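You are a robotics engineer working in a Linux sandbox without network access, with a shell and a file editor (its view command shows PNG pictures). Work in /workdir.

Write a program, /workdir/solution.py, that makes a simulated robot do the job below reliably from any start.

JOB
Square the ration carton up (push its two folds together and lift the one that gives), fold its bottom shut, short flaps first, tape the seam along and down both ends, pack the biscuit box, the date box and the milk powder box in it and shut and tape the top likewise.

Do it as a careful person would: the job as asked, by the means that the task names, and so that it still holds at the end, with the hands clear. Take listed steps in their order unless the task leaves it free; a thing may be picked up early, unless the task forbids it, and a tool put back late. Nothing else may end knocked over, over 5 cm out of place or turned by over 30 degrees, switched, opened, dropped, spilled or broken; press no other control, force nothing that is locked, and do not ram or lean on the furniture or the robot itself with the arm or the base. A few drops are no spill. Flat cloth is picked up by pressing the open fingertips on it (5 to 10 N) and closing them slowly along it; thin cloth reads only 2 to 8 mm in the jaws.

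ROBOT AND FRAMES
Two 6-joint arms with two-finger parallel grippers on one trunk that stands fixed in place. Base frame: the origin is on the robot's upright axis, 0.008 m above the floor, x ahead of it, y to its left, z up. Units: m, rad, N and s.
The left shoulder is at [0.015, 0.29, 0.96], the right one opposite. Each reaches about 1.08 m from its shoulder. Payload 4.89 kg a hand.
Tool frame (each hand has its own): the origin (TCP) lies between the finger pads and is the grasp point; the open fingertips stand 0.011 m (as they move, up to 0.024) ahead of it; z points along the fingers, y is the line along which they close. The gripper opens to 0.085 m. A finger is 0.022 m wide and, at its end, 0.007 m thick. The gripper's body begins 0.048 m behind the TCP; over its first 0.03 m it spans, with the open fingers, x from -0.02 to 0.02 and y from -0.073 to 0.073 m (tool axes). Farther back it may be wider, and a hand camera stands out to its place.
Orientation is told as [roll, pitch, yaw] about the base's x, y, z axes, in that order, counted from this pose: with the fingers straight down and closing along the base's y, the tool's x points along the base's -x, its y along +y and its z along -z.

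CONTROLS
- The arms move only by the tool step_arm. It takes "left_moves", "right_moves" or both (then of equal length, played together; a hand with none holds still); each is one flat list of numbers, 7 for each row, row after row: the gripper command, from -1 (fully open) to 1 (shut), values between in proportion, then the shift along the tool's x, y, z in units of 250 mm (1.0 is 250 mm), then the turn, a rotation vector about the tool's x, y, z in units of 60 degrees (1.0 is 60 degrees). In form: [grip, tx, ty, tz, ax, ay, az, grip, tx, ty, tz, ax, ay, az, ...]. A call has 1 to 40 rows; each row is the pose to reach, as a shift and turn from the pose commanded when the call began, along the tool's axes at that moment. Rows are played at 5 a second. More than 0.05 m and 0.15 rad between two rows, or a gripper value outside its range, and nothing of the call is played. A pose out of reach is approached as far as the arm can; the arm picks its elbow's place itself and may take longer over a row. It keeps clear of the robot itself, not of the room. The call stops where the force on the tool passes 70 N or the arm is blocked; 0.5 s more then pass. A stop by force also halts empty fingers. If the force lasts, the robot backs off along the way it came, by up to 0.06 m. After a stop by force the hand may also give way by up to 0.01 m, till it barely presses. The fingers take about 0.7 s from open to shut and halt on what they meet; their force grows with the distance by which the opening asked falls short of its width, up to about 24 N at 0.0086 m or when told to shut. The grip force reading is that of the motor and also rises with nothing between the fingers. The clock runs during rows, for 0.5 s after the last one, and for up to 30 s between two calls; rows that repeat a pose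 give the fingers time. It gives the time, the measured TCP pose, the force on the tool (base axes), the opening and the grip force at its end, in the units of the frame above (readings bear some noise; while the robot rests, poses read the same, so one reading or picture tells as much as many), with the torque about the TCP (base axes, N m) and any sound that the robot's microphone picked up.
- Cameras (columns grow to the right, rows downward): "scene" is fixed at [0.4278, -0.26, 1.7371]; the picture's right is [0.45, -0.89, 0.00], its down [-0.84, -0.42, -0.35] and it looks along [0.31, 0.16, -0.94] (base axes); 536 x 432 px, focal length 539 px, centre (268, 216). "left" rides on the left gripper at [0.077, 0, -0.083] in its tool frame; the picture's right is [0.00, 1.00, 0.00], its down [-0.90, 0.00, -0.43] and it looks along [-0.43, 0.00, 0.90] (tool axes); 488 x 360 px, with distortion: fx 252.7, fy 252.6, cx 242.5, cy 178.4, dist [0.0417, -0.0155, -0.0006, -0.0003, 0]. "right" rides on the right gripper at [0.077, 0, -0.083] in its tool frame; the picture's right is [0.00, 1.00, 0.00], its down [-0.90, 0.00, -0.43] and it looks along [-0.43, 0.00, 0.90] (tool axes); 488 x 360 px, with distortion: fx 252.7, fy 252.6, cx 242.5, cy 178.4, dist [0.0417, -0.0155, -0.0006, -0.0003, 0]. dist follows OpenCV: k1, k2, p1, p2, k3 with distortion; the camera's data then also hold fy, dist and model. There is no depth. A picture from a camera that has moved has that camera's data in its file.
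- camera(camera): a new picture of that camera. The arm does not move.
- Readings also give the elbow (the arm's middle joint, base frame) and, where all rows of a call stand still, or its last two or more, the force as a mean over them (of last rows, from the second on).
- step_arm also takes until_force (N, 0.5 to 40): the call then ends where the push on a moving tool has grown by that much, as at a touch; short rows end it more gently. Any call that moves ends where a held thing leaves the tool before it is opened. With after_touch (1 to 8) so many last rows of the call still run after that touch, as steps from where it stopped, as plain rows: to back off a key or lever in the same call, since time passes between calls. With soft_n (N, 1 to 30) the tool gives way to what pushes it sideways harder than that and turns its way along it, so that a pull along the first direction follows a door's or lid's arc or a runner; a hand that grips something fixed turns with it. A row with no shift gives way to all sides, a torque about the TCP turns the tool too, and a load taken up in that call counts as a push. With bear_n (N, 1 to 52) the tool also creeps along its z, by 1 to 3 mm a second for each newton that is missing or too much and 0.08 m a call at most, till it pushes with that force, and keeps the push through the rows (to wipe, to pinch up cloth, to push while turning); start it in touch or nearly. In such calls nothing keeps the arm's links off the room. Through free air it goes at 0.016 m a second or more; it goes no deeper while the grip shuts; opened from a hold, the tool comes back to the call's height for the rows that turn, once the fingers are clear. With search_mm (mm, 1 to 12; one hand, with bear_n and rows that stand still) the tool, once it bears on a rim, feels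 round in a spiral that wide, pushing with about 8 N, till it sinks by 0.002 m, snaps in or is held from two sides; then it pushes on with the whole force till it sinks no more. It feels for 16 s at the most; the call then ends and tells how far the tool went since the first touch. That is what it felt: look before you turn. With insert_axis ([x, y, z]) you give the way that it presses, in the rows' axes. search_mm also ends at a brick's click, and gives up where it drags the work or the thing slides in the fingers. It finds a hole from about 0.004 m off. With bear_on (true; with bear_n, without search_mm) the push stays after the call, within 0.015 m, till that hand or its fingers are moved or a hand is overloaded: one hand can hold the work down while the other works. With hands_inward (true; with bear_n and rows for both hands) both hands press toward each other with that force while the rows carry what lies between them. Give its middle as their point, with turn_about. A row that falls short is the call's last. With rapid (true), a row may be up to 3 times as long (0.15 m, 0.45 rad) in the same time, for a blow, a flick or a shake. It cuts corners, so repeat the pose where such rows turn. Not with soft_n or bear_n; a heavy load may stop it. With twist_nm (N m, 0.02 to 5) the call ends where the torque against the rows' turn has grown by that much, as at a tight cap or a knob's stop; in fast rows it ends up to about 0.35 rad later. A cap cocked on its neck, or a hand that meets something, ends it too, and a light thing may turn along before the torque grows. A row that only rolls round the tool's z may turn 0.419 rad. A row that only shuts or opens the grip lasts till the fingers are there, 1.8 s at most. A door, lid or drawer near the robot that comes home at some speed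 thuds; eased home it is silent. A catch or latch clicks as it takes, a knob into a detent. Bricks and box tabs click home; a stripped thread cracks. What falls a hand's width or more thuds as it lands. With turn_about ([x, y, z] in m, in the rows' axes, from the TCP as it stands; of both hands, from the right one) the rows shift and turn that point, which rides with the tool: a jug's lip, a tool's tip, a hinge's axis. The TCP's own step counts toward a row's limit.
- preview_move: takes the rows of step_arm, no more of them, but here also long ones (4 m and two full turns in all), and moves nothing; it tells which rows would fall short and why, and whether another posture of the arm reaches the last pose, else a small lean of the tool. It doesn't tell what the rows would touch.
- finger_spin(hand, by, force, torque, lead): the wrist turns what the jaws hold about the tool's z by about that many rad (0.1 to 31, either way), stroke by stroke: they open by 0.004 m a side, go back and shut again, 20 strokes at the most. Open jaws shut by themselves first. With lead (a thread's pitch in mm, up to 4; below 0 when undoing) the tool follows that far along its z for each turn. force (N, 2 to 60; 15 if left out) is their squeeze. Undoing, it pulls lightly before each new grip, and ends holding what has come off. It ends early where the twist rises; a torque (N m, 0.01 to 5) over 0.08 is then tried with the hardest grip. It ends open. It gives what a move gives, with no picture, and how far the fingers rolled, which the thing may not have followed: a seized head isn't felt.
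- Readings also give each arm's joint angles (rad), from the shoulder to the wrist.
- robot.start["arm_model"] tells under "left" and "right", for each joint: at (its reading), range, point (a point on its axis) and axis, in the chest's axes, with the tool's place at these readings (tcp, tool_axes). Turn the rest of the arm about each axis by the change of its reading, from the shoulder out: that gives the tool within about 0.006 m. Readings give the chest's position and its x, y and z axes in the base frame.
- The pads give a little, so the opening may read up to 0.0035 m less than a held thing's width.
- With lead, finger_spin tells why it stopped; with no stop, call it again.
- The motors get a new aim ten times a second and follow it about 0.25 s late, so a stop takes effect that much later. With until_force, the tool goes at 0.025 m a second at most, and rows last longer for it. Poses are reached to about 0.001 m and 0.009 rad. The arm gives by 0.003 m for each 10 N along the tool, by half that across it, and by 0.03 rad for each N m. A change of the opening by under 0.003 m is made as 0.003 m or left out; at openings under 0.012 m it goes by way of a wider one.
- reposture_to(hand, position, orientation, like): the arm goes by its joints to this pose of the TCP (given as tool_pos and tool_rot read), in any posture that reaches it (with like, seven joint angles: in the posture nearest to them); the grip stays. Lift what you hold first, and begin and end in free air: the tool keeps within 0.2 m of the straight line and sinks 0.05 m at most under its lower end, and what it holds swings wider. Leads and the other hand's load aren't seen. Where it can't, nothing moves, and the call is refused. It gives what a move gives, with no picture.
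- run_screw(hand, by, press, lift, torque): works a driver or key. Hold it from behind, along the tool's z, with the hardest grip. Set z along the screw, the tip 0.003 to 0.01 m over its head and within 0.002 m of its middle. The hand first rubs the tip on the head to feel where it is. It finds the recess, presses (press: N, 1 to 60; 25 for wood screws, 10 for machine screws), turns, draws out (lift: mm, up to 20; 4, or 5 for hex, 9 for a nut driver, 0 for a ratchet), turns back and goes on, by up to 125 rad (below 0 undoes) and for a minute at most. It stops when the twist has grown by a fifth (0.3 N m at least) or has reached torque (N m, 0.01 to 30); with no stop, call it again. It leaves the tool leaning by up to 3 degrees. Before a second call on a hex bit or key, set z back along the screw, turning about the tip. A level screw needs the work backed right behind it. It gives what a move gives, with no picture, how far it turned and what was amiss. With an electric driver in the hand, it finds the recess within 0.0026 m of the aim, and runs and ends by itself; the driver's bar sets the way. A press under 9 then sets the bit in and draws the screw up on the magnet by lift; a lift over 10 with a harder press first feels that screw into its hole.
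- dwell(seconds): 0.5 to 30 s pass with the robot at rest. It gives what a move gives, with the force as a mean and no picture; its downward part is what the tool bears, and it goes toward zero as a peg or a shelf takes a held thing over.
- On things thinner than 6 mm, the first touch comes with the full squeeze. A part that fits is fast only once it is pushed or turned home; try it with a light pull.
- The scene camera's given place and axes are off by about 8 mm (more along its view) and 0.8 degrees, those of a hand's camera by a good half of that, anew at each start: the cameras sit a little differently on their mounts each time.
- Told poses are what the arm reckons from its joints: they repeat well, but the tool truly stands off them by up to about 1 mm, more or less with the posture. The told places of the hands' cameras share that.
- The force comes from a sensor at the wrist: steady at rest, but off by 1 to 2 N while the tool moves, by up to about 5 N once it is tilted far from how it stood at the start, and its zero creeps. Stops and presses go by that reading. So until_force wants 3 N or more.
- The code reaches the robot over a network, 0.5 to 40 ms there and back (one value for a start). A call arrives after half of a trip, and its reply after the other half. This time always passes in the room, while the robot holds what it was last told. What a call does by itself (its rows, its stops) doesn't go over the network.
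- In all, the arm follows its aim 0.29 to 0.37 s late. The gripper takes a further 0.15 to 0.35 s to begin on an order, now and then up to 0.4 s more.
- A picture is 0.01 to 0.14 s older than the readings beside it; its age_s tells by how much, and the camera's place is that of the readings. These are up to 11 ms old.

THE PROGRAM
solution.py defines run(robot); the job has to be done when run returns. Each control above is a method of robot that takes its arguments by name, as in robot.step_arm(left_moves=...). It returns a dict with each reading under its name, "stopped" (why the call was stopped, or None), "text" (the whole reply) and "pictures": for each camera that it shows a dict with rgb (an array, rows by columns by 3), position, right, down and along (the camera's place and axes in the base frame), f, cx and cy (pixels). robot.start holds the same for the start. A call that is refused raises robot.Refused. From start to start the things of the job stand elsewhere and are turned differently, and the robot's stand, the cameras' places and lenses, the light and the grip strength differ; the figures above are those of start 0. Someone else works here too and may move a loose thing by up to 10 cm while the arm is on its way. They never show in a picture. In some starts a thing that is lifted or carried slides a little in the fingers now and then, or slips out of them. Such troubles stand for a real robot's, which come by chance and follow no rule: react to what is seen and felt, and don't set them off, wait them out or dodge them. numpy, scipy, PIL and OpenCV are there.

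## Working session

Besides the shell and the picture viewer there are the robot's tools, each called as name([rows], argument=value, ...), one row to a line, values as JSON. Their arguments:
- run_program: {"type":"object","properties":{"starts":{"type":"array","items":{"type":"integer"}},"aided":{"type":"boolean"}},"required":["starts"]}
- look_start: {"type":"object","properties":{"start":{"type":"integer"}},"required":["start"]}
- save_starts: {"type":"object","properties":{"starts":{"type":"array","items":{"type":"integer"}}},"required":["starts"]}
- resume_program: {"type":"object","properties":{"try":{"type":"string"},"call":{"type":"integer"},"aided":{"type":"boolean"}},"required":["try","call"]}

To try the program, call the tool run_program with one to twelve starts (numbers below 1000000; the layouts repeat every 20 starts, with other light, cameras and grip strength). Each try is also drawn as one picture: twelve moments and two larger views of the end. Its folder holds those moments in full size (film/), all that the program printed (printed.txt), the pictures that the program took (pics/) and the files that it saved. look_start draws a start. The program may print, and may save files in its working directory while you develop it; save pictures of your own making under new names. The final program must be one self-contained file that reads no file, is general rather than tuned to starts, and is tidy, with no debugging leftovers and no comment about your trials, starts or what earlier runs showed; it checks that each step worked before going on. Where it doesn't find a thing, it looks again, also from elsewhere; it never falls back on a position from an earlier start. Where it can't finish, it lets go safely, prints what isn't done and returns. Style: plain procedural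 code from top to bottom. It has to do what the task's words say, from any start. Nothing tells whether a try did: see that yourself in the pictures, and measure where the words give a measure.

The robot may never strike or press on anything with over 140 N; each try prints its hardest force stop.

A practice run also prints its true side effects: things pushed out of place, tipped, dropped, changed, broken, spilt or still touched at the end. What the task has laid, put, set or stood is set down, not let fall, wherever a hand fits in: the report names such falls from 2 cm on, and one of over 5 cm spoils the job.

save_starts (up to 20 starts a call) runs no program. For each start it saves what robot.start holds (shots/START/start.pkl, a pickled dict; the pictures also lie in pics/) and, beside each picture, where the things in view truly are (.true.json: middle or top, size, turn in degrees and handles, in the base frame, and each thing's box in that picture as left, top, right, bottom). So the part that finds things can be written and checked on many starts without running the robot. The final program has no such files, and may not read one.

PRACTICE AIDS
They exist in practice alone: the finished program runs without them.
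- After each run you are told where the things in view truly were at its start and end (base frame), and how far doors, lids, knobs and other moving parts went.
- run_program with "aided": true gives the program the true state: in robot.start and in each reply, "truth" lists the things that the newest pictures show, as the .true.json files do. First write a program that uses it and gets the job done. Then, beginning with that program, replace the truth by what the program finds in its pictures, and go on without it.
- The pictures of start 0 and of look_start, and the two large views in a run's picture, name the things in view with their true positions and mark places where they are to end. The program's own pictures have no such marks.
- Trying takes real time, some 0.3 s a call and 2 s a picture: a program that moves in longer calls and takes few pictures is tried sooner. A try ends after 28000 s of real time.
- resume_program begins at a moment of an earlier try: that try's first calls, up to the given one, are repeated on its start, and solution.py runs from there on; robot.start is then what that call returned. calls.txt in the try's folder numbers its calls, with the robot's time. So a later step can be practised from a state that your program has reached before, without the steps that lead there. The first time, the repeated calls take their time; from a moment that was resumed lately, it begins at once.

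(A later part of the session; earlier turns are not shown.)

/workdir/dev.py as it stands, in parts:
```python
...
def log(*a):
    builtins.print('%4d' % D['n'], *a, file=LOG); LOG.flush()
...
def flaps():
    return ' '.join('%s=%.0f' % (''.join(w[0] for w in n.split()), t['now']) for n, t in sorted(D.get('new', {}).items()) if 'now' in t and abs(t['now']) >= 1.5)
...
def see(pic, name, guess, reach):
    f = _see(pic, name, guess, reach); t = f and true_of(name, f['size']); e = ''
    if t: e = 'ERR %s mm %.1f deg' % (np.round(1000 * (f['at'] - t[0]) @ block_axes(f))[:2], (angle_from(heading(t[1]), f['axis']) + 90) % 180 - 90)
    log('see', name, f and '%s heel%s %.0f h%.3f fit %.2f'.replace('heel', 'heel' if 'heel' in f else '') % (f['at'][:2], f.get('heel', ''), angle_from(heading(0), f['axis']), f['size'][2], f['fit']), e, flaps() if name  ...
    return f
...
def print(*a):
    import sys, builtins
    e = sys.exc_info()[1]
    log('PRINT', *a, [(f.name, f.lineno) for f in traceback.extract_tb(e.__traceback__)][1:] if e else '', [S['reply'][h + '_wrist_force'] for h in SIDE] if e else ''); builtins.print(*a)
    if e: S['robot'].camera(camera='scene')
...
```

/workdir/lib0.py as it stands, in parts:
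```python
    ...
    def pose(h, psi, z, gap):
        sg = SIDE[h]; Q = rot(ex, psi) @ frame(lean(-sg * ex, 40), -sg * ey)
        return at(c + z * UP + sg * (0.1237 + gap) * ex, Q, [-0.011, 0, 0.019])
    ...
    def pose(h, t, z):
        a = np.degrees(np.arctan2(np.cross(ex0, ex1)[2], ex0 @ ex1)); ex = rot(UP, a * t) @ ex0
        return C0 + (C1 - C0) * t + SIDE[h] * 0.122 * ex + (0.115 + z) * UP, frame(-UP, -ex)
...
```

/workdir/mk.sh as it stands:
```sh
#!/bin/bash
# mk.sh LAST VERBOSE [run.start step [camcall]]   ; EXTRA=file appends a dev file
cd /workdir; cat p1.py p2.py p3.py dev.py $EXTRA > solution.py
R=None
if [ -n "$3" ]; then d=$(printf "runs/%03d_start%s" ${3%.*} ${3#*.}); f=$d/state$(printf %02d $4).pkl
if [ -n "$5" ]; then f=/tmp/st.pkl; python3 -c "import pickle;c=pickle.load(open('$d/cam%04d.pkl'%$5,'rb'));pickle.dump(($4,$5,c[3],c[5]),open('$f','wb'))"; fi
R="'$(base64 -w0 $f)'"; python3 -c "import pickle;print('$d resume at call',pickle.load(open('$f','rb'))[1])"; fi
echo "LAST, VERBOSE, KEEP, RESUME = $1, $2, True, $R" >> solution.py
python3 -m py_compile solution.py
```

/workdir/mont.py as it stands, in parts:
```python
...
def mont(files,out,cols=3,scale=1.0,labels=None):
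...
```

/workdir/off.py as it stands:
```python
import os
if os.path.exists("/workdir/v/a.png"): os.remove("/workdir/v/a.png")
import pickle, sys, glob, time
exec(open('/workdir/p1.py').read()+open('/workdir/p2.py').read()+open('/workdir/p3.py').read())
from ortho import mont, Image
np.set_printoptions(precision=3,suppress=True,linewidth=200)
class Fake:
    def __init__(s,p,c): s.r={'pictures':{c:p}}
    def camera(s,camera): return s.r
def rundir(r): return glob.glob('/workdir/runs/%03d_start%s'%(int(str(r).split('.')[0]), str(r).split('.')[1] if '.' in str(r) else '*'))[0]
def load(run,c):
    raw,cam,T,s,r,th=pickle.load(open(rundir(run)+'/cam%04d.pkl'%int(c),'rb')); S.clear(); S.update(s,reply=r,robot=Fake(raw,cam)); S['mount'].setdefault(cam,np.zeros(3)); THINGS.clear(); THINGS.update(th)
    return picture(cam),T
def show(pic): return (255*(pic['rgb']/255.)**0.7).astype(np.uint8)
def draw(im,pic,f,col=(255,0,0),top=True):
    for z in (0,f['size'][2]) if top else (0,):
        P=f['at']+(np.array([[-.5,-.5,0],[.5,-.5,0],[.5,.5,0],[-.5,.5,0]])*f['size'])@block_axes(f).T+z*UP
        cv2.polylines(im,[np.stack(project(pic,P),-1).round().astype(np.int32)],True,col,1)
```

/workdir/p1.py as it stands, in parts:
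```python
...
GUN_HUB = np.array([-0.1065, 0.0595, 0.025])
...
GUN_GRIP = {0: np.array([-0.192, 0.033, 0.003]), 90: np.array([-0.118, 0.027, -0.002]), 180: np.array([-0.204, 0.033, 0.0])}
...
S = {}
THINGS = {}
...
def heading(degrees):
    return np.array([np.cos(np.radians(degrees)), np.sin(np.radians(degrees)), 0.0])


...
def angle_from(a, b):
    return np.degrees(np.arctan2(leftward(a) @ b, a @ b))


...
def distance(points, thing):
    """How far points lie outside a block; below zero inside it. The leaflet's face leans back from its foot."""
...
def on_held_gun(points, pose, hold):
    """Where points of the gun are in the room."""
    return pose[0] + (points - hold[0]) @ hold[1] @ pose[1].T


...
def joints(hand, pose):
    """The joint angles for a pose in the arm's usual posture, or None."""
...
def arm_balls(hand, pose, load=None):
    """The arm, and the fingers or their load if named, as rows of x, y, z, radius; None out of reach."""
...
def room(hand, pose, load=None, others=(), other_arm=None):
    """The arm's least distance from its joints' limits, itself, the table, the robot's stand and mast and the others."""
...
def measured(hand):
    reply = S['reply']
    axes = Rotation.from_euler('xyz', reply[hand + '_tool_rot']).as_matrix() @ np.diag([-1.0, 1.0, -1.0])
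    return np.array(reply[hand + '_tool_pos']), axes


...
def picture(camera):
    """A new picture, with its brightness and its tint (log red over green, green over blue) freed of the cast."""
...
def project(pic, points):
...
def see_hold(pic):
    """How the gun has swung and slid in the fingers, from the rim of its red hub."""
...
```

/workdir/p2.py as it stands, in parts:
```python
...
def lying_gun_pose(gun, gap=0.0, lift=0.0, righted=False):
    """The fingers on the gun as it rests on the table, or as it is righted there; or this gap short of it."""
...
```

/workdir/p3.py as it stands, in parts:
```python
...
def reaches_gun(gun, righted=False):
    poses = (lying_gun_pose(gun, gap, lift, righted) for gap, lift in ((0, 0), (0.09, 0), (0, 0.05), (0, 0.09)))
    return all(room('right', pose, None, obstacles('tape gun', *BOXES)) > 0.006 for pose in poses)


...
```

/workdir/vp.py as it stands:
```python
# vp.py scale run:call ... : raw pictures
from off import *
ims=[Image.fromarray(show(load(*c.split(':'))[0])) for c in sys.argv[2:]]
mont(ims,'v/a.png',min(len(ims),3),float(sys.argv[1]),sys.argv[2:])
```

```bash
cd /workdir && awk '$1>=288' runs/056_start37/log.txt | cut -c1-130 | head -30; python3 vp.py 0.85 56.20:277 56.20:288 56.20:294 56.37:300 56.37:310 56.37:311
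```

```text
 298 press right 4.4/6 went 24.4 calls 25 [ 0.716 -0.077  1.066]
 299 STOP stopped in row 3 (right hand): the held thing left the tool; the commanded pose is now the measured one
 299    ['heard: thud'] [-0.3, -0.7, 1.1]
 299 PRINT Trying again, since the tape gun slipped out of the fingers [('tape_seam', 1336), ('lay_tape', 1507), ('lay_tape', 1313
 301 grip {'right': 0.012} [(0.012, 0.0)]
 304 see tape gun None  tilt None
 306 see tape gun None  tilt None
 308 see tape gun [ 0.791 -0.188] heel0 51 h0.058 fit 0.83  tilt None
 310 see tape gun [ 0.794 -0.195] heel0 50 h0.058 fit 0.83  tilt None
 310 PRINT Trying again, since the tape gun is out of reach [('tape_seam', 1327), ('put_gun_back', 1082), ('pick_gun', 1041), ('pl
 315 see tape gun [ 0.794 -0.192] heel0 51 h0.058 fit 0.81  tilt None
 315 PRINT Trying again, since the tape gun is out of reach [('tape_seam', 1327), ('put_gun_back', 1082), ('pick_gun', 1041), ('pl
 319 see tape gun [ 0.794 -0.192] heel0 51 h0.058 fit 0.81  tilt None
 319 PRINT Trying again, since the tape gun is out of reach [('tape_seam', 1327), ('put_gun_back', 1082), ('pick_gun', 1041), ('pl
 323 see tape gun [ 0.795 -0.192] heel0 50 h0.058 fit 0.81  tilt None
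 323 PRINT Trying again, since the tape gun is out of reach [('tape_seam', 1327), ('put_gun_back', 1082), ('pick_gun', 1041), ('pl
 327 see tape gun [ 0.794 -0.192] heel0 50 h0.058 fit 0.78  tilt None
 327 PRINT Trying again, since the tape gun is out of reach [('tape_seam', 1327), ('put_gun_back', 1082), ('pick_gun', 1041), ('pl
 331 see tape gun [ 0.794 -0.192] heel0 50 h0.058 fit 0.82  tilt None
 331 PRINT Trying again, since the tape gun is out of reach [('tape_seam', 1327), ('put_gun_back', 1082), ('pick_gun', 1041), ('pl
 335 see tape gun [ 0.795 -0.192] heel0 50 h0.058 fit 0.79  tilt None
 335 PRINT Stopped, since the tape gun is out of reach. Not done: taping the bottom, laying the tape gun down, tipping the carton 
 337 grip {'left': 0.0624} [(0.0632, 1.1)]
```

View /workdir/v/a.png

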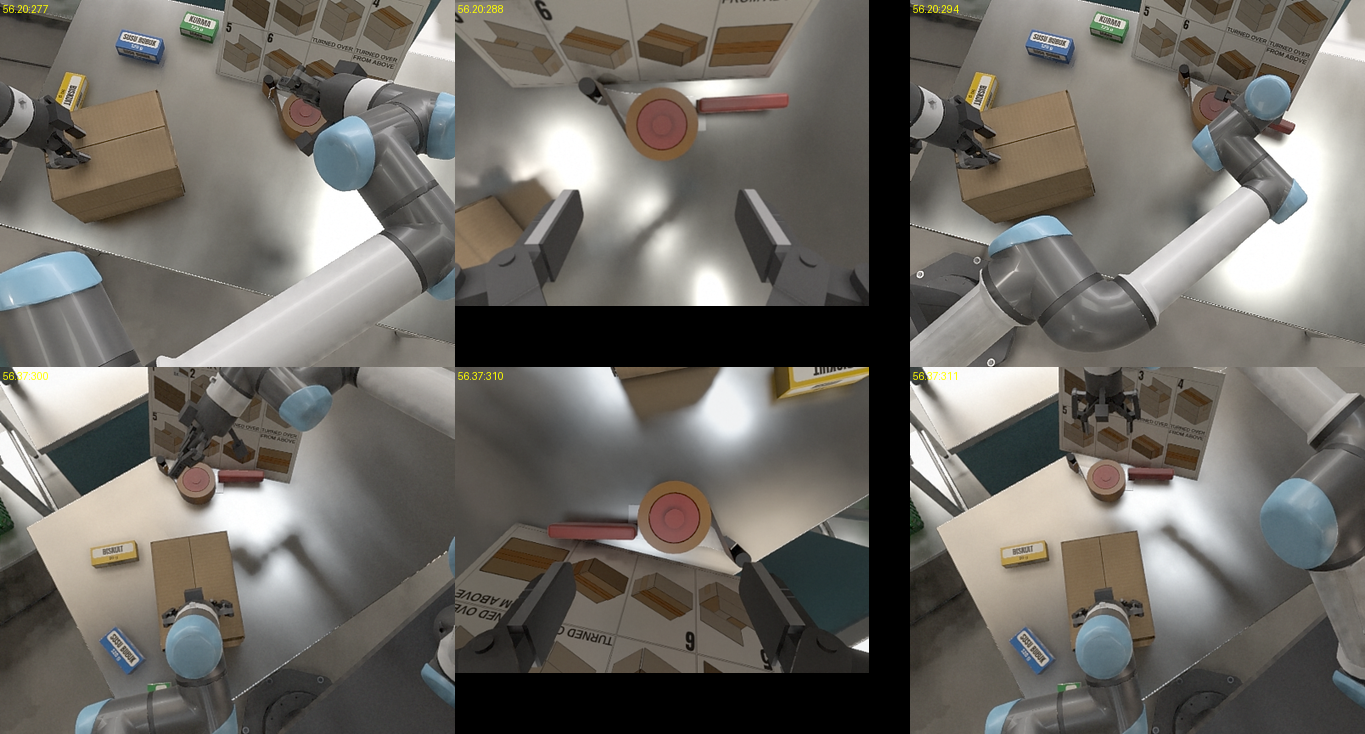

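```bash
cd /workdir && awk '$1>=220 && $1<300' runs/056_start37/log.txt | cut -c1-130 | head -40; echo; awk '$1>=205 && $1<292' runs/056_start27/log.txt | cut -c1-110 | head -60; grep -h "grip {'right': 0.0}" runs/05[026]*/log.txt | grep "0.02" | awk '{print $NF}' | tr -d ')]' | sort -n | tr '\n' ' '
```

```text
 220 press left 22.8/24 went 7.7 calls 3 [0.484 0.056 0.96 ]
 220 === step 9 tape_seam t=589
 223 see tape gun [ 0.47  -0.662] heel0 20 h0.058 fit 0.83  tilt None
 225 see tape gun [ 0.47  -0.663] heel0 20 h0.058 fit 0.57  tilt None
 228 grip {'right': 0.0} [(0.0225, 38.9)]
 233 press left 22.9/24 went 0.0 calls 0 [0.484 0.056 0.959]
 259 press right 5.7/6 went 32.5 calls 25 [ 0.743 -0.092  1.031]
 266 press right 5.4/6 went 3.2 calls 6 [ 0.74  -0.091  1.043]
 272 press right 5.5/6 went 2.6 calls 5 [ 0.737 -0.089  1.054]
 298 press right 4.4/6 went 24.4 calls 25 [ 0.716 -0.077  1.066]
 299 STOP stopped in row 3 (right hand): the held thing left the tool; the commanded pose is now the measured one
 299    ['heard: thud'] [-0.3, -0.7, 1.1]
 299 PRINT Trying again, since the tape gun slipped out of the fingers [('tape_seam', 1336), ('lay_tape', 1507), ('lay_tape', 1313

 213 press left 22.1/24 went 6.8 calls 2 [0.481 0.026 0.958]
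 213 === step 9 tape_seam t=575
 215 see tape gun [ 0.491 -0.475] heel0 -7 h0.058 fit 0.83  tilt None
 217 see tape gun [ 0.492 -0.476] heel0 -7 h0.058 fit 0.83  tilt None
 220 grip {'right': 0.0} [(0.022, 43.7)]
 224 press left 22.1/24 went 0.0 calls 0 [0.481 0.026 0.958]
 236 press right 6.0/6 went 18.4 calls 11 [ 0.789 -0.085  1.012]
 238 press right 5.6/6 went 0.8 calls 1 [ 0.788 -0.084  1.023]
 240 press right 6.3/6 went 0.7 calls 1 [ 0.788 -0.084  1.034]
 242 press right 6.2/6 went 0.6 calls 1 [ 0.787 -0.085  1.046]
 244 press right 5.8/6 went 0.6 calls 1 [ 0.787 -0.084  1.057]
 259 press right 7.4/8 went 23.5 calls 12 [ 0.785 -0.084  1.012]
 261 press right 7.2/8 went 0.5 calls 1 [ 0.784 -0.083  1.023]
 263 press right 7.0/8 went 0.9 calls 1 [ 0.784 -0.083  1.035]
 264 press right 7.7/8 went 0.0 calls 0 [ 0.783 -0.083  1.046]
 265 press right 7.4/8 went 0.0 calls 0 [ 0.784 -0.083  1.057]
 276 press right 8.8/10 went 23.2 calls 8 [ 0.785 -0.084  1.012]
 279 press right 8.7/10 went 1.8 calls 2 [ 0.784 -0.083  1.024]
 281 press right 8.8/10 went 0.8 calls 1 [ 0.783 -0.083  1.034]
 282 press right 8.8/10 went 0.0 calls 0 [ 0.783 -0.082  1.046]
 284 press right 9.4/10 went 0.8 calls 1 [ 0.782 -0.083  1.058]
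 286 PRINT Trying again, since the tape does not take [('tape_seam', 1336), ('lay_tape', 1507), ('lay_tape', 1
 291 grip {'right': 0.055} [(0.0548, 0.0)]
19.4 21.3 21.4 21.6 22.2 23.1 23.2 23.3 23.3 23.3 23.4 23.4 23.4 23.5 23.5 23.5 23.5 23.5 23.5 23.6 23.6 23.6 23.6 23.6 23.7 23.7 23.7 23.7 23.7 23.7 23.8 23.8 23.8 23.8 23.9 23.9 23.9 23.9 23.9 23.9 23.9 23.9 24.0 24.0 24.0 24.0 24.0 24.0 24.0 24.1 24.1 24.1 24.1 24.1 24.1 24.4 24.5 26.6 26.6 27.5 28.0 28.0 31.2 31.3 33.5 34.0 34.3 36.5 36.5 36.6 36.6 36.9 37.0 37.0 38.4 38.7 38.9 40.7 40.7 41.6 42.1 43.2 43.3 43.3 43.4 43.6 43.6 43.6 43.7 43.8 43.8 43.8 43.8 43.9 43.9 44.0 44.1 44.2 44.2 44.2 
```

```bash
cd /workdir && ls runs/056_start37/cam02[23]*; ls runs/056_start27/cam02[2-9]* | tr '\n' ' '; grep taped runs/056_start27/log.txt runs/056_start38/log.txt | cut -c1-140; python3 - <<'E'
from off import *
ims=[];L=[]
for r,c in (('56.37',232),('56.27',223),('56.27',246),('56.27',286)):
    import os
    while not os.path.exists(rundir(r)+'/cam%04d.pkl'%c): c-=1
    pic,T=load(r,c); h=see_hold(pic); im=show(pic)
    print(r,c,THINGS['carton'],h and (np.degrees(np.arcsin(h[1][0,2])),h[0]-GUN_GRIP[0]), angle_from(heading(0),THINGS['carton']['axis']))
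    h=h or S['hold']; pose=measured('right'); print('  gun x axis',(pose[1]@h[1].T)[:,0])
    for P in (GUN_HUB+0.035*np.array([heading(a) for a in range(0,361,10)]), [0,0,0.025]+0.012*np.array([heading(a) for a in range(0,361,10)])):
        cv2.polylines(im,[np.stack(project(pic,on_held_gun(P,pose,h)),-1).round().astype(np.int32)],False,(0,255,0),1)
    draw(im,pic,THINGS['carton'])
    ims.append(Image.fromarray(im)); L.append('%s:%d'%(r,c))
mont(ims,'v/a.png',2,1.2,L)
E
```

```text
runs/056_start37/cam0223.pkl
runs/056_start37/cam0225.pkl
runs/056_start37/cam0233.pkl
runs/056_start27/cam0224.pkl runs/056_start27/cam0246.pkl runs/056_start27/cam0267.pkl runs/056_start27/cam0286.pkl runs/056_start27/cam0287.pkl runs/056_start27/cam0297.pkl runs/056_start27/log.txt: 449 taped (-0.124, -0.051) (-0.124, -0.005) -40.0 (0, 16, 0) hold 11 0.002 calls 37
runs/056_start27/log.txt: 480 taped (-0.112, 0) (-0.01, 0) -5 (0, 16, 0) hold 11 0.002 calls 29
runs/056_start27/log.txt: 525 taped (0.01, 0) (0.112, 0) -5 (0, 16, 0) hold 11 0.002 calls 37
runs/056_start27/log.txt: 535 taped (0.124, -0.012) (0.124, -0.012) 55 (0, 16, 0) hold 11 0.002 calls 8
runs/056_start27/log.txt: 544 taped (0.124, -0.03) (0.124, -0.053) 55 (0, 16, 0) hold 11 0.002 calls 9
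runs/056_start27/log.txt:1222 taped (-0.124, -0.051) (-0.124, -0.005) -26.0 (0, 20, 0) hold 30 -0.004 calls 68
runs/056_start27/log.txt:1248 taped (-0.112, 0) (-0.01, 0) -5 (0, 20, 0) hold 30 -0.004 calls 24
runs/056_start38/log.txt: 247 taped (-0.124, -0.051) (-0.124, -0.005) -40.0 (0, 36, 4) hold 39 0.000 calls 20
runs/056_start38/log.txt: 273 taped (-0.112, 0) (-0.01, 0) -5 (0, 36, 4) hold 39 0.000 calls 24
runs/056_start38/log.txt: 307 taped (0.01, 0) (0.112, 0) -5 (0, 36, 4) hold 39 0.000 calls 25
runs/056_start38/log.txt: 316 taped (0.124, -0.012) (0.124, -0.012) 55 (0, 36, 4) hold 39 0.000 calls 7
runs/056_start38/log.txt: 326 taped (0.124, -0.03) (0.124, -0.053) 55 (0, 36, 4) hold 39 0.000 calls 10
runs/056_start38/log.txt: 520 taped (-0.124, -0.051) (-0.124, -0.005) -26.0 (0, 40, 8) hold 43 0.002 calls 21
runs/056_start38/log.txt: 546 taped (-0.112, 0) (-0.01, 0) -5 (0, 40, 8) hold 43 0.002 calls 24
runs/056_start38/log.txt: 573 taped (0.01, 0) (0.112, 0) -5 (0, 40, 8) hold 43 0.002 calls 18
runs/056_start38/log.txt: 583 taped (0.124, -0.012) (0.124, -0.012) 55 (0, 40, 8) hold 43 0.002 calls 8
runs/056_start38/log.txt: 595 taped (0.124, -0.03) (0.124, -0.053) 55 (0, 40, 8) hold 43 0.002 calls 12
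56.37 225 {'at': array([0.529, 0.031, 0.748]), 'axis': array([-0.875,  0.485,  0.   ]), 'size': (0.248, 0.178, 0.189), 'fit': np.float64(0.743680199231377)} None 151.0
  gun x axis [ 0.939  0.343 -0.007]
56.27 217 {'at': array([0.53 , 0.01 , 0.746]), 'axis': array([-0.943,  0.334,  0.   ]), 'size': (0.248, 0.178, 0.189), 'fit': np.float64(0.7672459792564655)} (np.float64(46.00000000000001), array([0.014, 0.   , 0.   ])) 160.5
  gun x axis [ 0.89  -0.112 -0.442]
56.27 246 {'at': array([0.53 , 0.01 , 0.746]), 'axis': array([-0.943,  0.334,  0.   ]), 'size': (0.248, 0.178, 0.189), 'fit': np.float64(0.7672459792564655)} (np.float64(16.0), array([0., 0., 0.])) 160.5
  gun x axis [-0.606  0.216 -0.766]
56.27 286 {'at': array([0.53 , 0.01 , 0.746]), 'axis': array([-0.943,  0.334,  0.   ]), 'size': (0.248, 0.178, 0.189), 'fit': np.float64(0.7672459792564655)} (np.float64(16.0), array([0., 0., 0.])) 160.5
  gun x axis [-0.606  0.216 -0.766]
```

View /workdir/v/a.png

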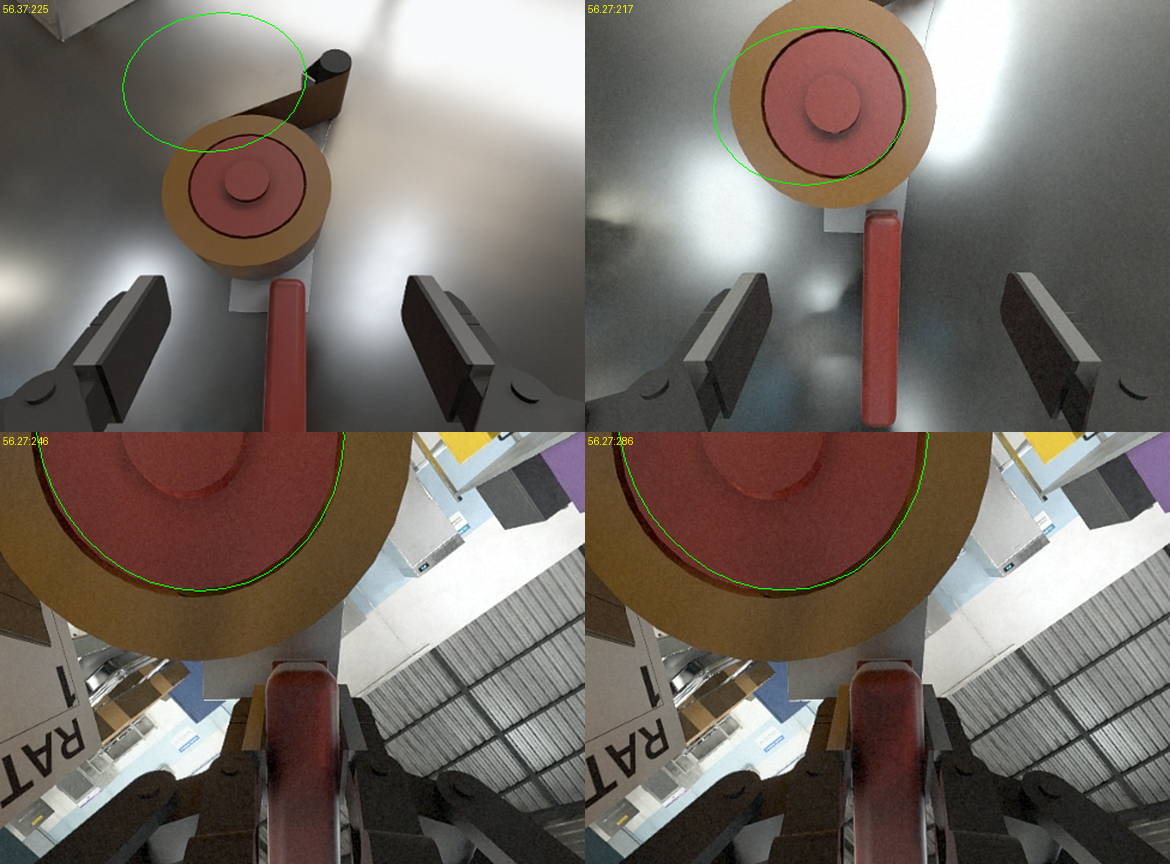

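```bash
cd /workdir && python3 - <<'E'
from off import *
pic,T=load('56.37',310); g=see(pic,'tape gun',THINGS['tape gun'],0.15); print(g,THINGS['leaflet'])
im2=show(pic); draw(im2,pic,THINGS['leaflet'],top=False)
for tilt,slant in itertools.product((0,12,-12),(48,24,0)):
    S['gun grasp']=tilt,slant,0
    p=lying_gun_pose(g); a=arm_balls('right',p)
    d=distance(a[:,:3],THINGS['leaflet'])-a[:,3]
    print(tilt,slant,joints('right',p),round(room('right',p),3),'leaflet',d.min().round(3),d.argmin(),'carton',round(room('right',p,None,[THINGS['carton']]),3),reaches_gun(g),reaches_gun(S['gun place']))
pic,T=load('56.37',233); h=see_hold(pic); im=show(pic); print(np.degrees(np.arcsin(h[1][0,2])),h[0]-GUN_GRIP[0]); pose=measured('right'); print('  gun x axis',(pose[1]@h[1].T)[:,0])
for P in (GUN_HUB+0.035*np.array([heading(a) for a in range(0,361,10)]), [0,0,0.025]+0.012*np.array([heading(a) for a in range(0,361,10)])):
    cv2.polylines(im,[np.stack(project(pic,on_held_gun(P,pose,h)),-1).round().astype(np.int32)],False,(0,255,0),1)
mont([Image.fromarray(im),Image.fromarray(im2)],'v/a.png',2,1.0,['233','310'])
E
sed -n '228,300p' runs/056_start37/calls.txt | awk '{printf "%s:%s ",$1,$2}'; echo; grep -h -A1 "press left" runs/05[026]*/log.txt | grep "press right" | awk '{print $4,$6,$8}' | tr '\n' ';'
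```

```text
{'at': array([ 0.794, -0.195,  0.748]), 'axis': array([0.645, 0.764, 0.   ]), 'size': (0.307, 0.125, 0.058), 'heel': 0, 'fit': np.float64(0.8317740057821328)} {'at': array([ 0.776, -0.232,  0.748]), 'axis': array([-0.383, -0.924,  0.   ]), 'size': (0.42, 0.193, 0.265), 'fit': np.float32(0.8580074)}
0 48 [-0.162  0.848  1.818  3.184  0.88   2.301] 0.047 leaflet -0.079 29 carton 0.047 False True
0 24 [-0.052  0.753  1.669  2.685  1.241  2.264] 0.06 leaflet -0.076 28 carton 0.06 False True
0 0 [0.057 0.809 1.393 2.201 1.571 2.33 ] 0.065 leaflet -0.08 28 carton 0.065 False True
12 48 [-0.19   0.835  1.766  2.956  0.773  2.327] 0.041 leaflet -0.084 28 carton 0.041 False True
12 24 [-0.093  0.769  1.569  2.424  1.113  2.244] 0.054 leaflet -0.084 28 carton 0.054 False True
12 0 [0.012 0.853 1.257 1.951 1.434 2.273] 0.059 leaflet -0.088 28 carton 0.059 False True
-12 48 [-0.131  0.855  1.862  3.386  0.988  2.256] 0.041 leaflet -0.087 29 carton 0.041 False True
-12 24 [-0.007  0.744  1.749  2.92   1.379  2.263] 0.054 leaflet -0.084 29 carton 0.054 False True
-12 0 [0.108 0.778 1.5   2.424 1.722 2.369] 0.059 leaflet -0.078 29 carton 0.059 False True
228:607.6 229:609.5 230:618.5 231:621.0 232:622.0 233:622.0 234:626.7 235:627.8 236:629.0 237:630.1 238:631.3 239:632.4 240:633.5 241:634.7 242:635.8 243:636.8 244:637.8 245:638.8 246:639.7 247:640.7 248:641.6 249:642.5 250:643.5 251:644.4 252:645.4 253:646.3 254:647.3 255:648.2 256:649.1 257:650.1 258:651.0 259:652.0 260:653.3 261:654.3 262:655.2 263:656.2 264:657.1 265:658.0 266:659.0 267:660.3 268:661.3 269:662.2 270:663.2 271:664.1 272:665.1 273:666.4 274:667.3 275:668.3 276:669.2 277:670.2 278:671.1 279:672.1 280:673.0 281:674.0 282:674.9 283:675.8 284:676.8 285:677.7 286:678.7 287:679.6 288:680.6 289:681.5 290:682.5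 291:683.4 292:684.3 293:685.3 294:686.2 295:687.2 296:688.1 297:689.1 298:690.0 299:692.1 300:692.1 
11.1/10 8.5 6;9.1/10 9.0 3;8.8/10 8.3 3;9.3/10 7.7 3;9.4/10 8.4 3;10.8/10 9.2 4;9.0/10 9.4 3;9.8/10 7.6 4;9.2/10 7.6 3;9.5/10 6.9 2;6.5/6 12.8 9;8.7/10 6.5 2;5.5/6 17.5 10;6.0/6 10.6 5;9.6/10 8.2 3;9.4/10 8.8 3;9.3/10 9.8 4;10.1/10 9.2 4;11.0/10 7.8 3;9.9/10 7.9 3;5.8/6 13.4 10;10.1/10 8.8 3;9.7/10 6.8 2;6.0/6 18.4 11;5.9/6 17.3 10;6.2/6 15.4 9;6.3/6 18.5 14;6.0/6 9.9 6;6.0/6 9.1 6;5.9/6 11.1 7;5.5/6 11.0 7;6.8/6 11.2 6;5.7/6 12.3 8;5.5/6 14.8 10;5.4/6 10.0 6;8.9/10 8.6 3;9.9/10 7.3 2;5.7/6 32.5 25;10.8/10 8.4 4;10.7/10 7.8 3;Traceback (most recent call last):
  File "<stdin>", line 9, in <module>
TypeError: 'NoneType' object is not subscriptable
```

View /workdir/v/a.png

```text
The path /workdir/v/a.png does not exist. Please provide a valid path.
```

```bash
cd /workdir && python3 - <<'E'
from off import *
import os
ims=[];L=[]
for c in (2,48,225,233,300,310):
    pic,T=load('56.37',c); im=show(pic)
    if c==2: load('56.37',48)
    draw(im,pic,THINGS['leaflet'],top=False); draw(im,pic,THINGS['carton'],(0,255,0))
    ims.append(Image.fromarray(im)); L.append(str(c))
mont(ims,'v/a.png',3,0.85,L)
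E
```

```text
(no output)
```

View /workdir/v/a.png

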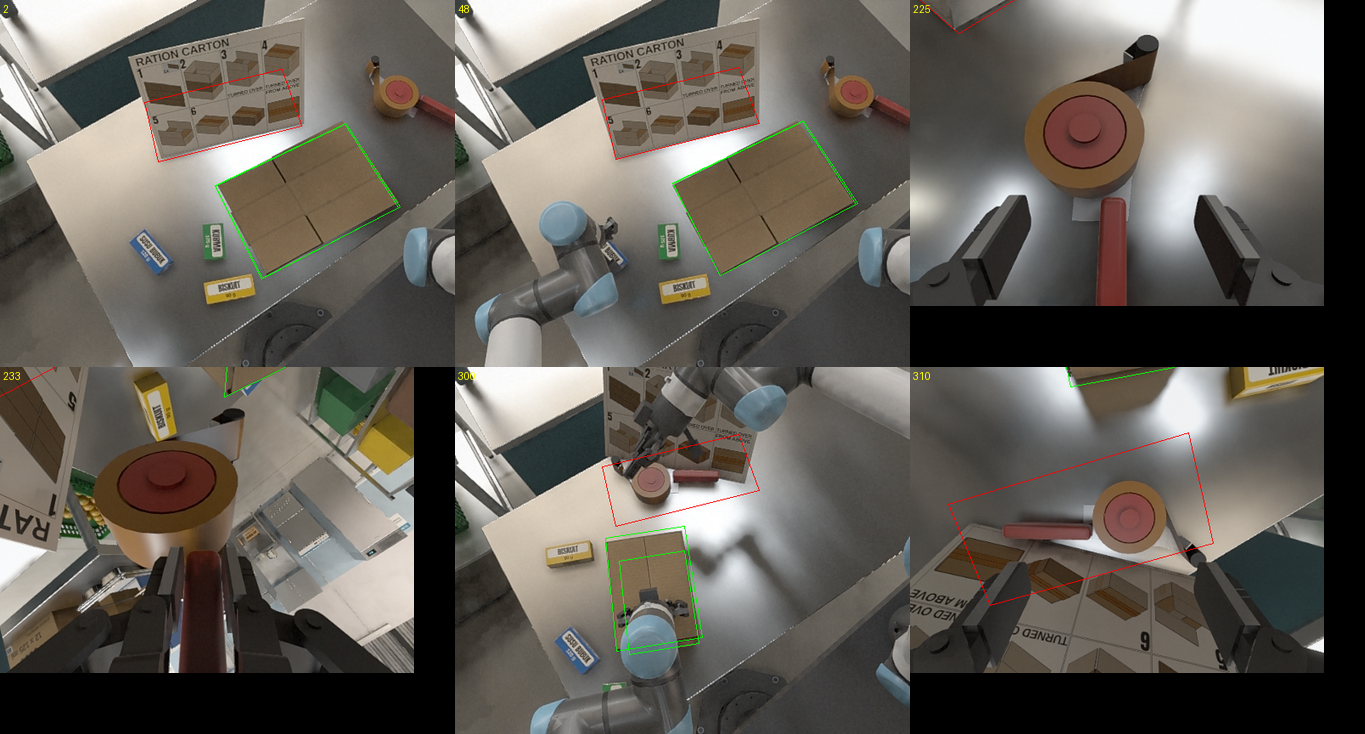

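```bash
cd /workdir && awk '$1>=70 && $1<230' runs/056_start25/log.txt | cut -c1-120 | grep -v None$ | head -50; awk '$1>=40 && $1<60' runs/056_start27/log.txt | cut -c1-110; ls runs/056_start25 | grep cam | tr '\n' ' '
```

```text
  74 see carton [ 0.481 -0.201]  -88 h0.008 fit 0.47  
  79 press left 9.6/10 went 11.3 calls 4 [ 0.479 -0.052  0.767]
  82 press right 10.1/10 went 8.8 calls 3 [ 0.486 -0.354  0.77 ]
  88 see carton [ 0.481 -0.146]  -88 h0.008 fit 0.75  
  92 see carton [ 0.483 -0.144]  -88 h0.008 fit 0.51  
  98 press left+right 32.0/32 went 15.0 calls 3 [0.478 0.069 0.761] [ 0.487 -0.36   0.76 ]
 111 press left 12.3/12 went 13.1 calls 4 [ 0.353 -0.115  0.764]
 119 see carton [0.488 0.   ]  -95 h0.177 fit 0.52  
 119 see carton [0.434 0.013]  -94 h0.008 fit 0.46  
 121 see carton [ 0.489 -0.002]  -94 h0.177 fit 0.64  
 121 see carton [0.44  0.022]  -94 h0.008 fit 0.39  
 124 PRINT Trying again, since the carton's walls do not stay upright [('square_up', 1184), ('require', 227)] [[-2.3, -0
 126 grip {'left': 0.0523} [(0.0526, 0.1)]
 139 press left 12.8/12 went 12.8 calls 4 [ 0.352 -0.114  0.763]
 147 see carton [ 0.49  -0.016]  -96 h0.177 fit 0.67  
 147 see carton [0.436 0.024]  -96 h0.008 fit 0.40  
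 149 see carton [ 0.489 -0.009]  -96 h0.177 fit 0.77  
 149 see carton [ 0.546 -0.035]  -96 h0.008 fit 0.39  
 152 PRINT Trying again, since the carton's walls do not stay upright [('square_up', 1184), ('require', 227)] [[-2.5, -0
 154 grip {'left': 0.0523} [(0.0526, 0.0)]
 166 press left 11.2/12 went 13.3 calls 4 [ 0.353 -0.114  0.763]
 174 see carton [ 0.492 -0.02 ]  -96 h0.177 fit 0.75  
 174 see carton [0.436 0.028]  -96 h0.008 fit 0.41  
 176 see carton [ 0.493 -0.016]  -96 h0.177 fit 0.76  
 176 see carton [0.434 0.026]  -96 h0.008 fit 0.41  
 179 PRINT Trying again, since the carton's walls do not stay upright [('square_up', 1184), ('require', 227)] [[-1.9, -0
 181 grip {'left': 0.0523} [(0.0526, 0.0)]
 193 press left 11.9/12 went 12.4 calls 4 [ 0.353 -0.114  0.764]
 201 see carton [ 0.489 -0.063]  -95 h0.177 fit 0.77  
 201 see carton [ 0.554 -0.097]  -96 h0.008 fit 0.40  
 204 === step 7 tip_carton t=584
 208 see carton [ 0.489 -0.063]  -96 h0.177 fit 0.79  
 208 see carton [ 0.494 -0.022]  -96 h0.271 fit 0.49  
 209 STOP stopped in row 34 (right hand): the held thing left the tool; the commanded pose is now the measured one
 219 PRINT Trying again, since a hand did not find the surface that it was to press on [('tip_carton', 1214), ('tip_over
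 221 grip {'left': 0.0725} [(0.0731, 0.1)]
 222 grip {'right': 0.0721} [(0.072, 0.1)]
 226 REACH ["right hand out of reach, approached as far as the arm can: row 5 (row 5: the arm would meet the robot's bod
 227 REACH ["right hand out of reach, approached as far as the arm can: row 1 (row 1: the arm would meet the robot's bod
 227 PRINT Trying again, since a pose was out of reach [('clear_hands', 937), ('nudge', 298), ('move', 293), ('play', 27
 229 REACH ["right hand out of reach, approached as far as the arm can: row 1 (row 1: the arm would meet the robot's bod
 229 PRINT Trying again, since a pose was out of reach [('clear_hands', 936), ('nudge', 298), ('move', 293), ('play', 27
  40 see biscuit box [0.525 0.202]  -41 h0.036 fit 0.83  tilt None
  42 see biscuit box [0.526 0.201]  -41 h0.036 fit 0.82  tilt None
  45 grip {'left': np.float64(0.047)} [(0.0473, 0.0)]
  46 grip {'left': np.float64(0.044)} [(0.0444, 0.1)]
  47 grip {'left': np.float64(0.040999999999999995)} [(0.0411, 0.0)]
  48 grip {'left': np.float64(0.03799999999999999)} [(0.0385, 0.0)]
  49 grip {'left': np.float64(0.03499999999999999)} [(0.0352, 0.0)]
  50 grip {'left': np.float64(0.03199999999999999)} [(0.0323, 0.0)]
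  50 PRINT Trying again, since the fingers missed the biscuit box [('park_box', 1010), ('pick_box', 974)] [[-0
  52 grip {'left': 0.044300000000000006} [(0.0444, 0.0)]
  57 see biscuit box [0.488 0.278]  -40 h0.036 fit 0.82  tilt None
  59 see biscuit box [0.488 0.279]  -41 h0.036 fit 0.84  tilt None
cam0002.pkl cam0003.pkl cam0004.pkl cam0005.pkl cam0007.pkl cam0012.pkl cam0014.pkl cam0016.pkl cam0018.pkl cam0020.pkl cam0022.pkl cam0024.pkl cam0026.pkl cam0028.pkl cam0030.pkl cam0032.pkl cam0033.pkl cam0034.pkl cam0035.pkl cam0037.pkl cam0039.pkl cam0041.pkl cam0043.pkl cam0046.pkl cam0048.pkl cam0059.pkl cam0061.pkl cam0074.pkl cam0088.pkl cam0092.pkl cam0119.pkl cam0121.pkl cam0125.pkl cam0147.pkl cam0149.pkl cam0153.pkl cam0174.pkl cam0176.pkl cam0180.pkl cam0201.pkl cam0208.pkl cam0220.pkl cam0228.pkl cam0230.pkl cam0232.pkl cam0234.pkl cam0236.pkl cam0238.pkl cam0240.pkl 
```

```bash
cd /workdir && grep site runs/056_start25/log.txt; grep -h "press left 1[0-9.]*/12\|press left+right 3" runs/05[026]*/log.txt | awk '{print $4,$6,$(NF)}' | tr '\n' ';'; sed -n '98,124p' runs/056_start25/calls.txt | awk '{printf "%s:%s ",$1,$2}'; ls runs/056_start25/film; python3 - <<'E'
from off import *
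ims=[];L=[]
for c in (88,119,125,147,208,220):
    pic,T=load('56.25',c); im=show(pic)
    draw(im,pic,THINGS['leaflet'],top=False); draw(im,pic,S.get('flat',THINGS['carton']),(0,255,0)); draw(im,pic,S['table top'],(0,0,255),False)
    ims.append(Image.fromarray(im)); L.append(str(c))
mont(ims,'v/a.png',3,0.85,L)
E
```

```text
  37 === step 5 choose_sites t=86
  41 site [ 0.481 -0.143] -88 off 0.060 margin 0.022 (0, 48, 0)
  41 site [ 0.51  -0.005] 158 off 0.047 margin 0.018 (0, 48, 0)
30.9/32 15.0 ];11.6/12 14.1 0.772];30.0/32 15.0 0.762];10.8/12 11.8 0.765];30.5/32 15.0 0.766];10.9/12 13.8 ];33.1/32 14.3 ];12.7/12 12.3 0.774];11.5/12 13.6 0.758];31.2/32 15.0 0.767];12.3/12 13.5 ];31.5/32 15.0 0.755];10.7/12 13.0 0.758];31.3/32 14.8 0.771];10.8/12 13.0 0.774];30.2/32 13.2 0.756];10.6/12 11.8 0.758];34.5/32 15.0 0.772];10.7/12 13.9 0.776];32.5/32 14.3 0.762];11.3/12 10.6 0.765];31.8/32 15.0 0.759];10.6/12 12.4 0.763];31.6/32 15.0 0.771];12.5/12 12.6 0.775];33.0/32 15.0 0.758];10.7/12 13.0 0.761];32.0/32 15.0 ];12.3/12 13.1 0.764];12.8/12 12.8 0.763];11.2/12 13.3 0.763];11.9/12 12.4 0.764];31.6/32 13.9 ];11.2/12 12.0 0.774];32.7/32 16.2 0.762];12.4/12 13.5 0.764];33.8/32 14.1 0.772];12.7/12 12.0 0.776];31.3/32 13.4 0.768];12.5/12 12.5 0.771];32.3/32 14.5 0.763];12.4/12 13.5 0.767];98:219.9 99:228.6 100:233.4 101:239.0 102:240.4 103:241.8 104:245.6 105:253.1 106:253.9 107:257.1 108:258.2 109:259.4 110:260.4 111:261.2 112:265.0 113:266.6 114:276.1 115:296.6 116:301.2 117:302.4 118:308.0 119:308.0 120:309.8 121:309.8 122:315.9 123:317.5 124:318.7 00_0s.png
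01_36s.png
02_73s.png
03_83s.png
04_147s.png
05_213s.png
06_316s.png
07_408s.png
08_598s.png
09_637s.png
10_639s.png
11_642s.png
```

View /workdir/v/a.png

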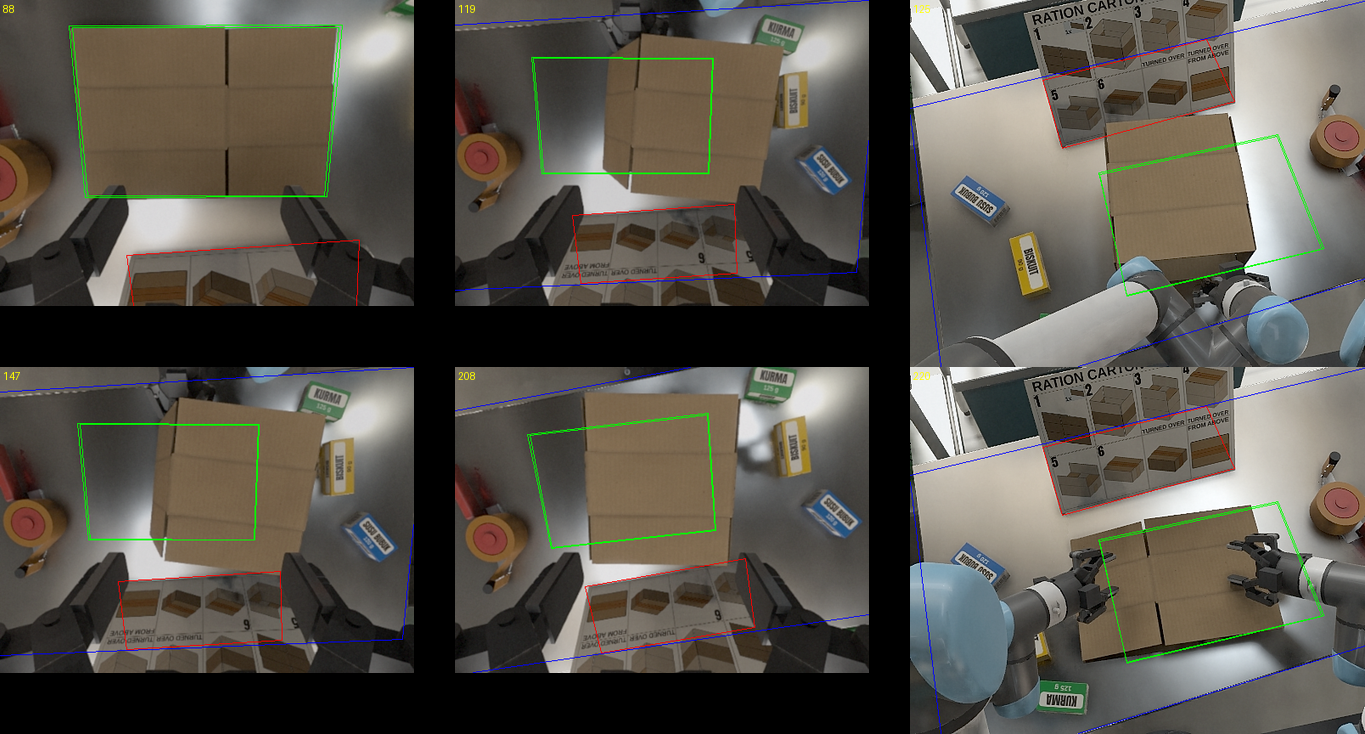

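```bash
cd /workdir && for d in runs/05[026]*; do grep -B3 "press left+right 3" $d/log.txt | grep "see carton" | tail -1 | sed 's/.*\] *//' | awk '{printf "%s -> ",$1}'; sed -n '/=== step 6/,/=== step 7/p' $d/log.txt | grep "h0.177" | sed 's/.*\] *//' | awk '{printf "%s ",$1}'; echo -n "| "; done; cat > x_sq.py <<'E'
_play = play
def play(paths, until_force=None):
    n = len(next(iter(paths.values())))
    if until_force or 'flat' not in S: r = _play(paths, until_force); tell(); return r
    for i in range(0, n, 8):
        _play({h: P[i:i + 8] for h, P in paths.items()}); tell()
    return False
def tell():
    picture('scene'); t = D['new'].get('ration carton', {}); r = S['reply']
    log(traceback.extract_stack()[-4].name, t.get('centre'), t.get('yaw'), flaps(), 'L', r['left_wrist_force'], 'R', r['right_wrist_force'])
    if D['n'] > 190: raise SystemExit
E
EXTRA=x_sq.py ./mk.sh 6 1 56.25 6 88
```

```text
mm -> mm mm | mm -> mm mm mm | mm -> mm mm mm | mm -> mm mm mm | mm mm mm | mm -> mm mm mm | mm -> mm mm | mm -> mm mm mm | mm -> mm mm | mm -> mm mm | mm -> mm mm mm | mm -> mm mm mm | -78 -> -78 -78 -79 | -102 -> -102 -101 -101 | -88 -> -95 -94 -96 -96 -96 -96 -95 | -92 -> -92 -92 -92 | -87 -> -88 -88 -88 | -102 -> -102 -101 -102 | -90 -> -91 -90 | -104 -> -104 -104 -104 | runs/056_start25 resume at call 88
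```

resume_program(try="runs/056_start25", call=88, aided=true)

```text
start 25: the program ran to its end; ended at 332 s after 104 calls; force stops 0; side effects: ration carton right is still touched; ration carton front bottom is still touched; picture: runs/057_start25/film.png
truly, at the start (base frame, m): ration carton middle [0.48, -0.117, 0.739], turned -88.0 degrees; biscuit box middle [0.435, 0.238, 0.755], turned -172.0 degrees; ration carton inside top [0.435, -0.119, 0.825], turned -88.0 degrees; date box middle [0.376, 0.088, 0.753], turned 76.0 degrees; milk powder box middle [0.591, 0.187, 0.757], turned 45.0 degrees; ration carton back top flap middle [0.581, -0.283, 0.748], turned to 0.0 degrees (shut 90.0, open 0.0); ration carton back wall middle [0.487, -0.287, 0.748], turned to 178.0 degrees (shut 90.0, open 0.0); ration carton front top flap middle [0.573, -0.113, 0.739], turned to 0.0 degrees (shut 90.0, open 0.0); red tape gun middle [0.548, -0.479, 0.766], turned 16.0 degrees; ration carton left top flap middle [0.568, -0.079, 0.746], turned to 0.0 degrees (shut 90.0, open 0.0); ration carton back bottom flap middle [0.393, -0.291, 0.748], turned to 0.0 degrees (shut 90.0, open 0.0); leaflet middle [0.812, -0.056, 0.87], turned -85.0 degrees; ration carton left wall middle [0.478, -0.082, 0.746], turned to 2.0 degrees (shut 90.0, open 0.0); ration carton front bottom flap middle [0.386, -0.121, 0.739], turned to 0.0 degrees (shut 90.0, open 0.0); ration carton left bottom flap middle [0.388, -0.086, 0.746], turned to 0.0 degrees (shut 90.0, open 0.0)
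truly, at the end (base frame, m): ration carton middle [0.48, -0.06, 0.739], turned -88.0 degrees; biscuit box middle [0.435, 0.238, 0.755], turned -172.0 degrees; date box middle [0.296, 0.189, 0.753], turned 75.0 degrees; milk powder box middle [0.591, 0.327, 0.757], turned 45.0 degrees; ration carton front bottom flap middle [0.386, -0.062, 0.739], turned to -0.0 degrees (shut 90.0, open 0.0); ration carton right wall middle [0.483, -0.177, 0.826], turned to 92.8 degrees (shut 90.0, open 0.0); ration carton right bottom flap middle [0.394, -0.18, 0.825], turned to -0.0 degrees (shut 90.0, open 0.0); ration carton right top flap middle [0.573, -0.175, 0.825], turned to -0.0 degrees (shut 90.0, open 0.0); ration carton back wall middle [0.48, -0.051, 0.912], turned to 87.2 degrees (shut 90.0, open 0.0); ration carton back bottom flap middle [0.386, -0.054, 0.912], turned to 0.0 degrees (shut 90.0, open 0.0); ration carton back top flap middle [0.574, -0.049, 0.912], turned to 0.0 degrees (shut 90.0, open 0.0); ration carton left bottom flap middle [0.387, 0.064, 0.825], turned to 0.0 degrees (shut 90.0, open 0.0); ration carton left wall middle [0.477, 0.066, 0.825], turned to 92.8 degrees (shut 90.0, open 0.0); ration carton front top flap middle [0.574, -0.057, 0.739], turned to 0.2 degrees (shut 90.0, open 0.0); ration carton left top flap middle [0.567, 0.069, 0.825], turned to 0.0 degrees (shut 90.0, open 0.0); red tape gun middle [0.548, -0.479, 0.766], turned 16.0 degrees
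truly, parts that move: ration carton back top flap turns from 90 (shut) to 0 (open) degrees: 0 at the start, 0 to 0 on the way, 0 at the end; ration carton back wall turns from 90 (shut) to 0 (open) degrees: 178 at the start, 51.7 to 178 on the way, 87.2 at the end; ration carton front top flap turns from 90 (shut) to 0 (open) degrees: 0 at the start, 0 to 0.2 on the way, 0.2 at the end; ration carton left top flap turns from 90 (shut) to 0 (open) degrees: 0 at the start, 0 to 0 on the way, 0 at the end; ration carton back bottom flap turns from 90 (shut) to 0 (open) degrees: 0 at the start, 0 to 0 on the way, 0 at the end; ration carton left wall turns from 90 (shut) to 0 (open) degrees: 2 at the start, 2 to 128.3 on the way, 92.8 at the end; ration carton front bottom flap turns from 90 (shut) to 0 (open) degrees: 0 at the start, 0 to 0 on the way, -0 at the end; ration carton left bottom flap turns from 90 (shut) to 0 (open) degrees: 0 at the start, 0 to 0 on the way, 0 at the end
```

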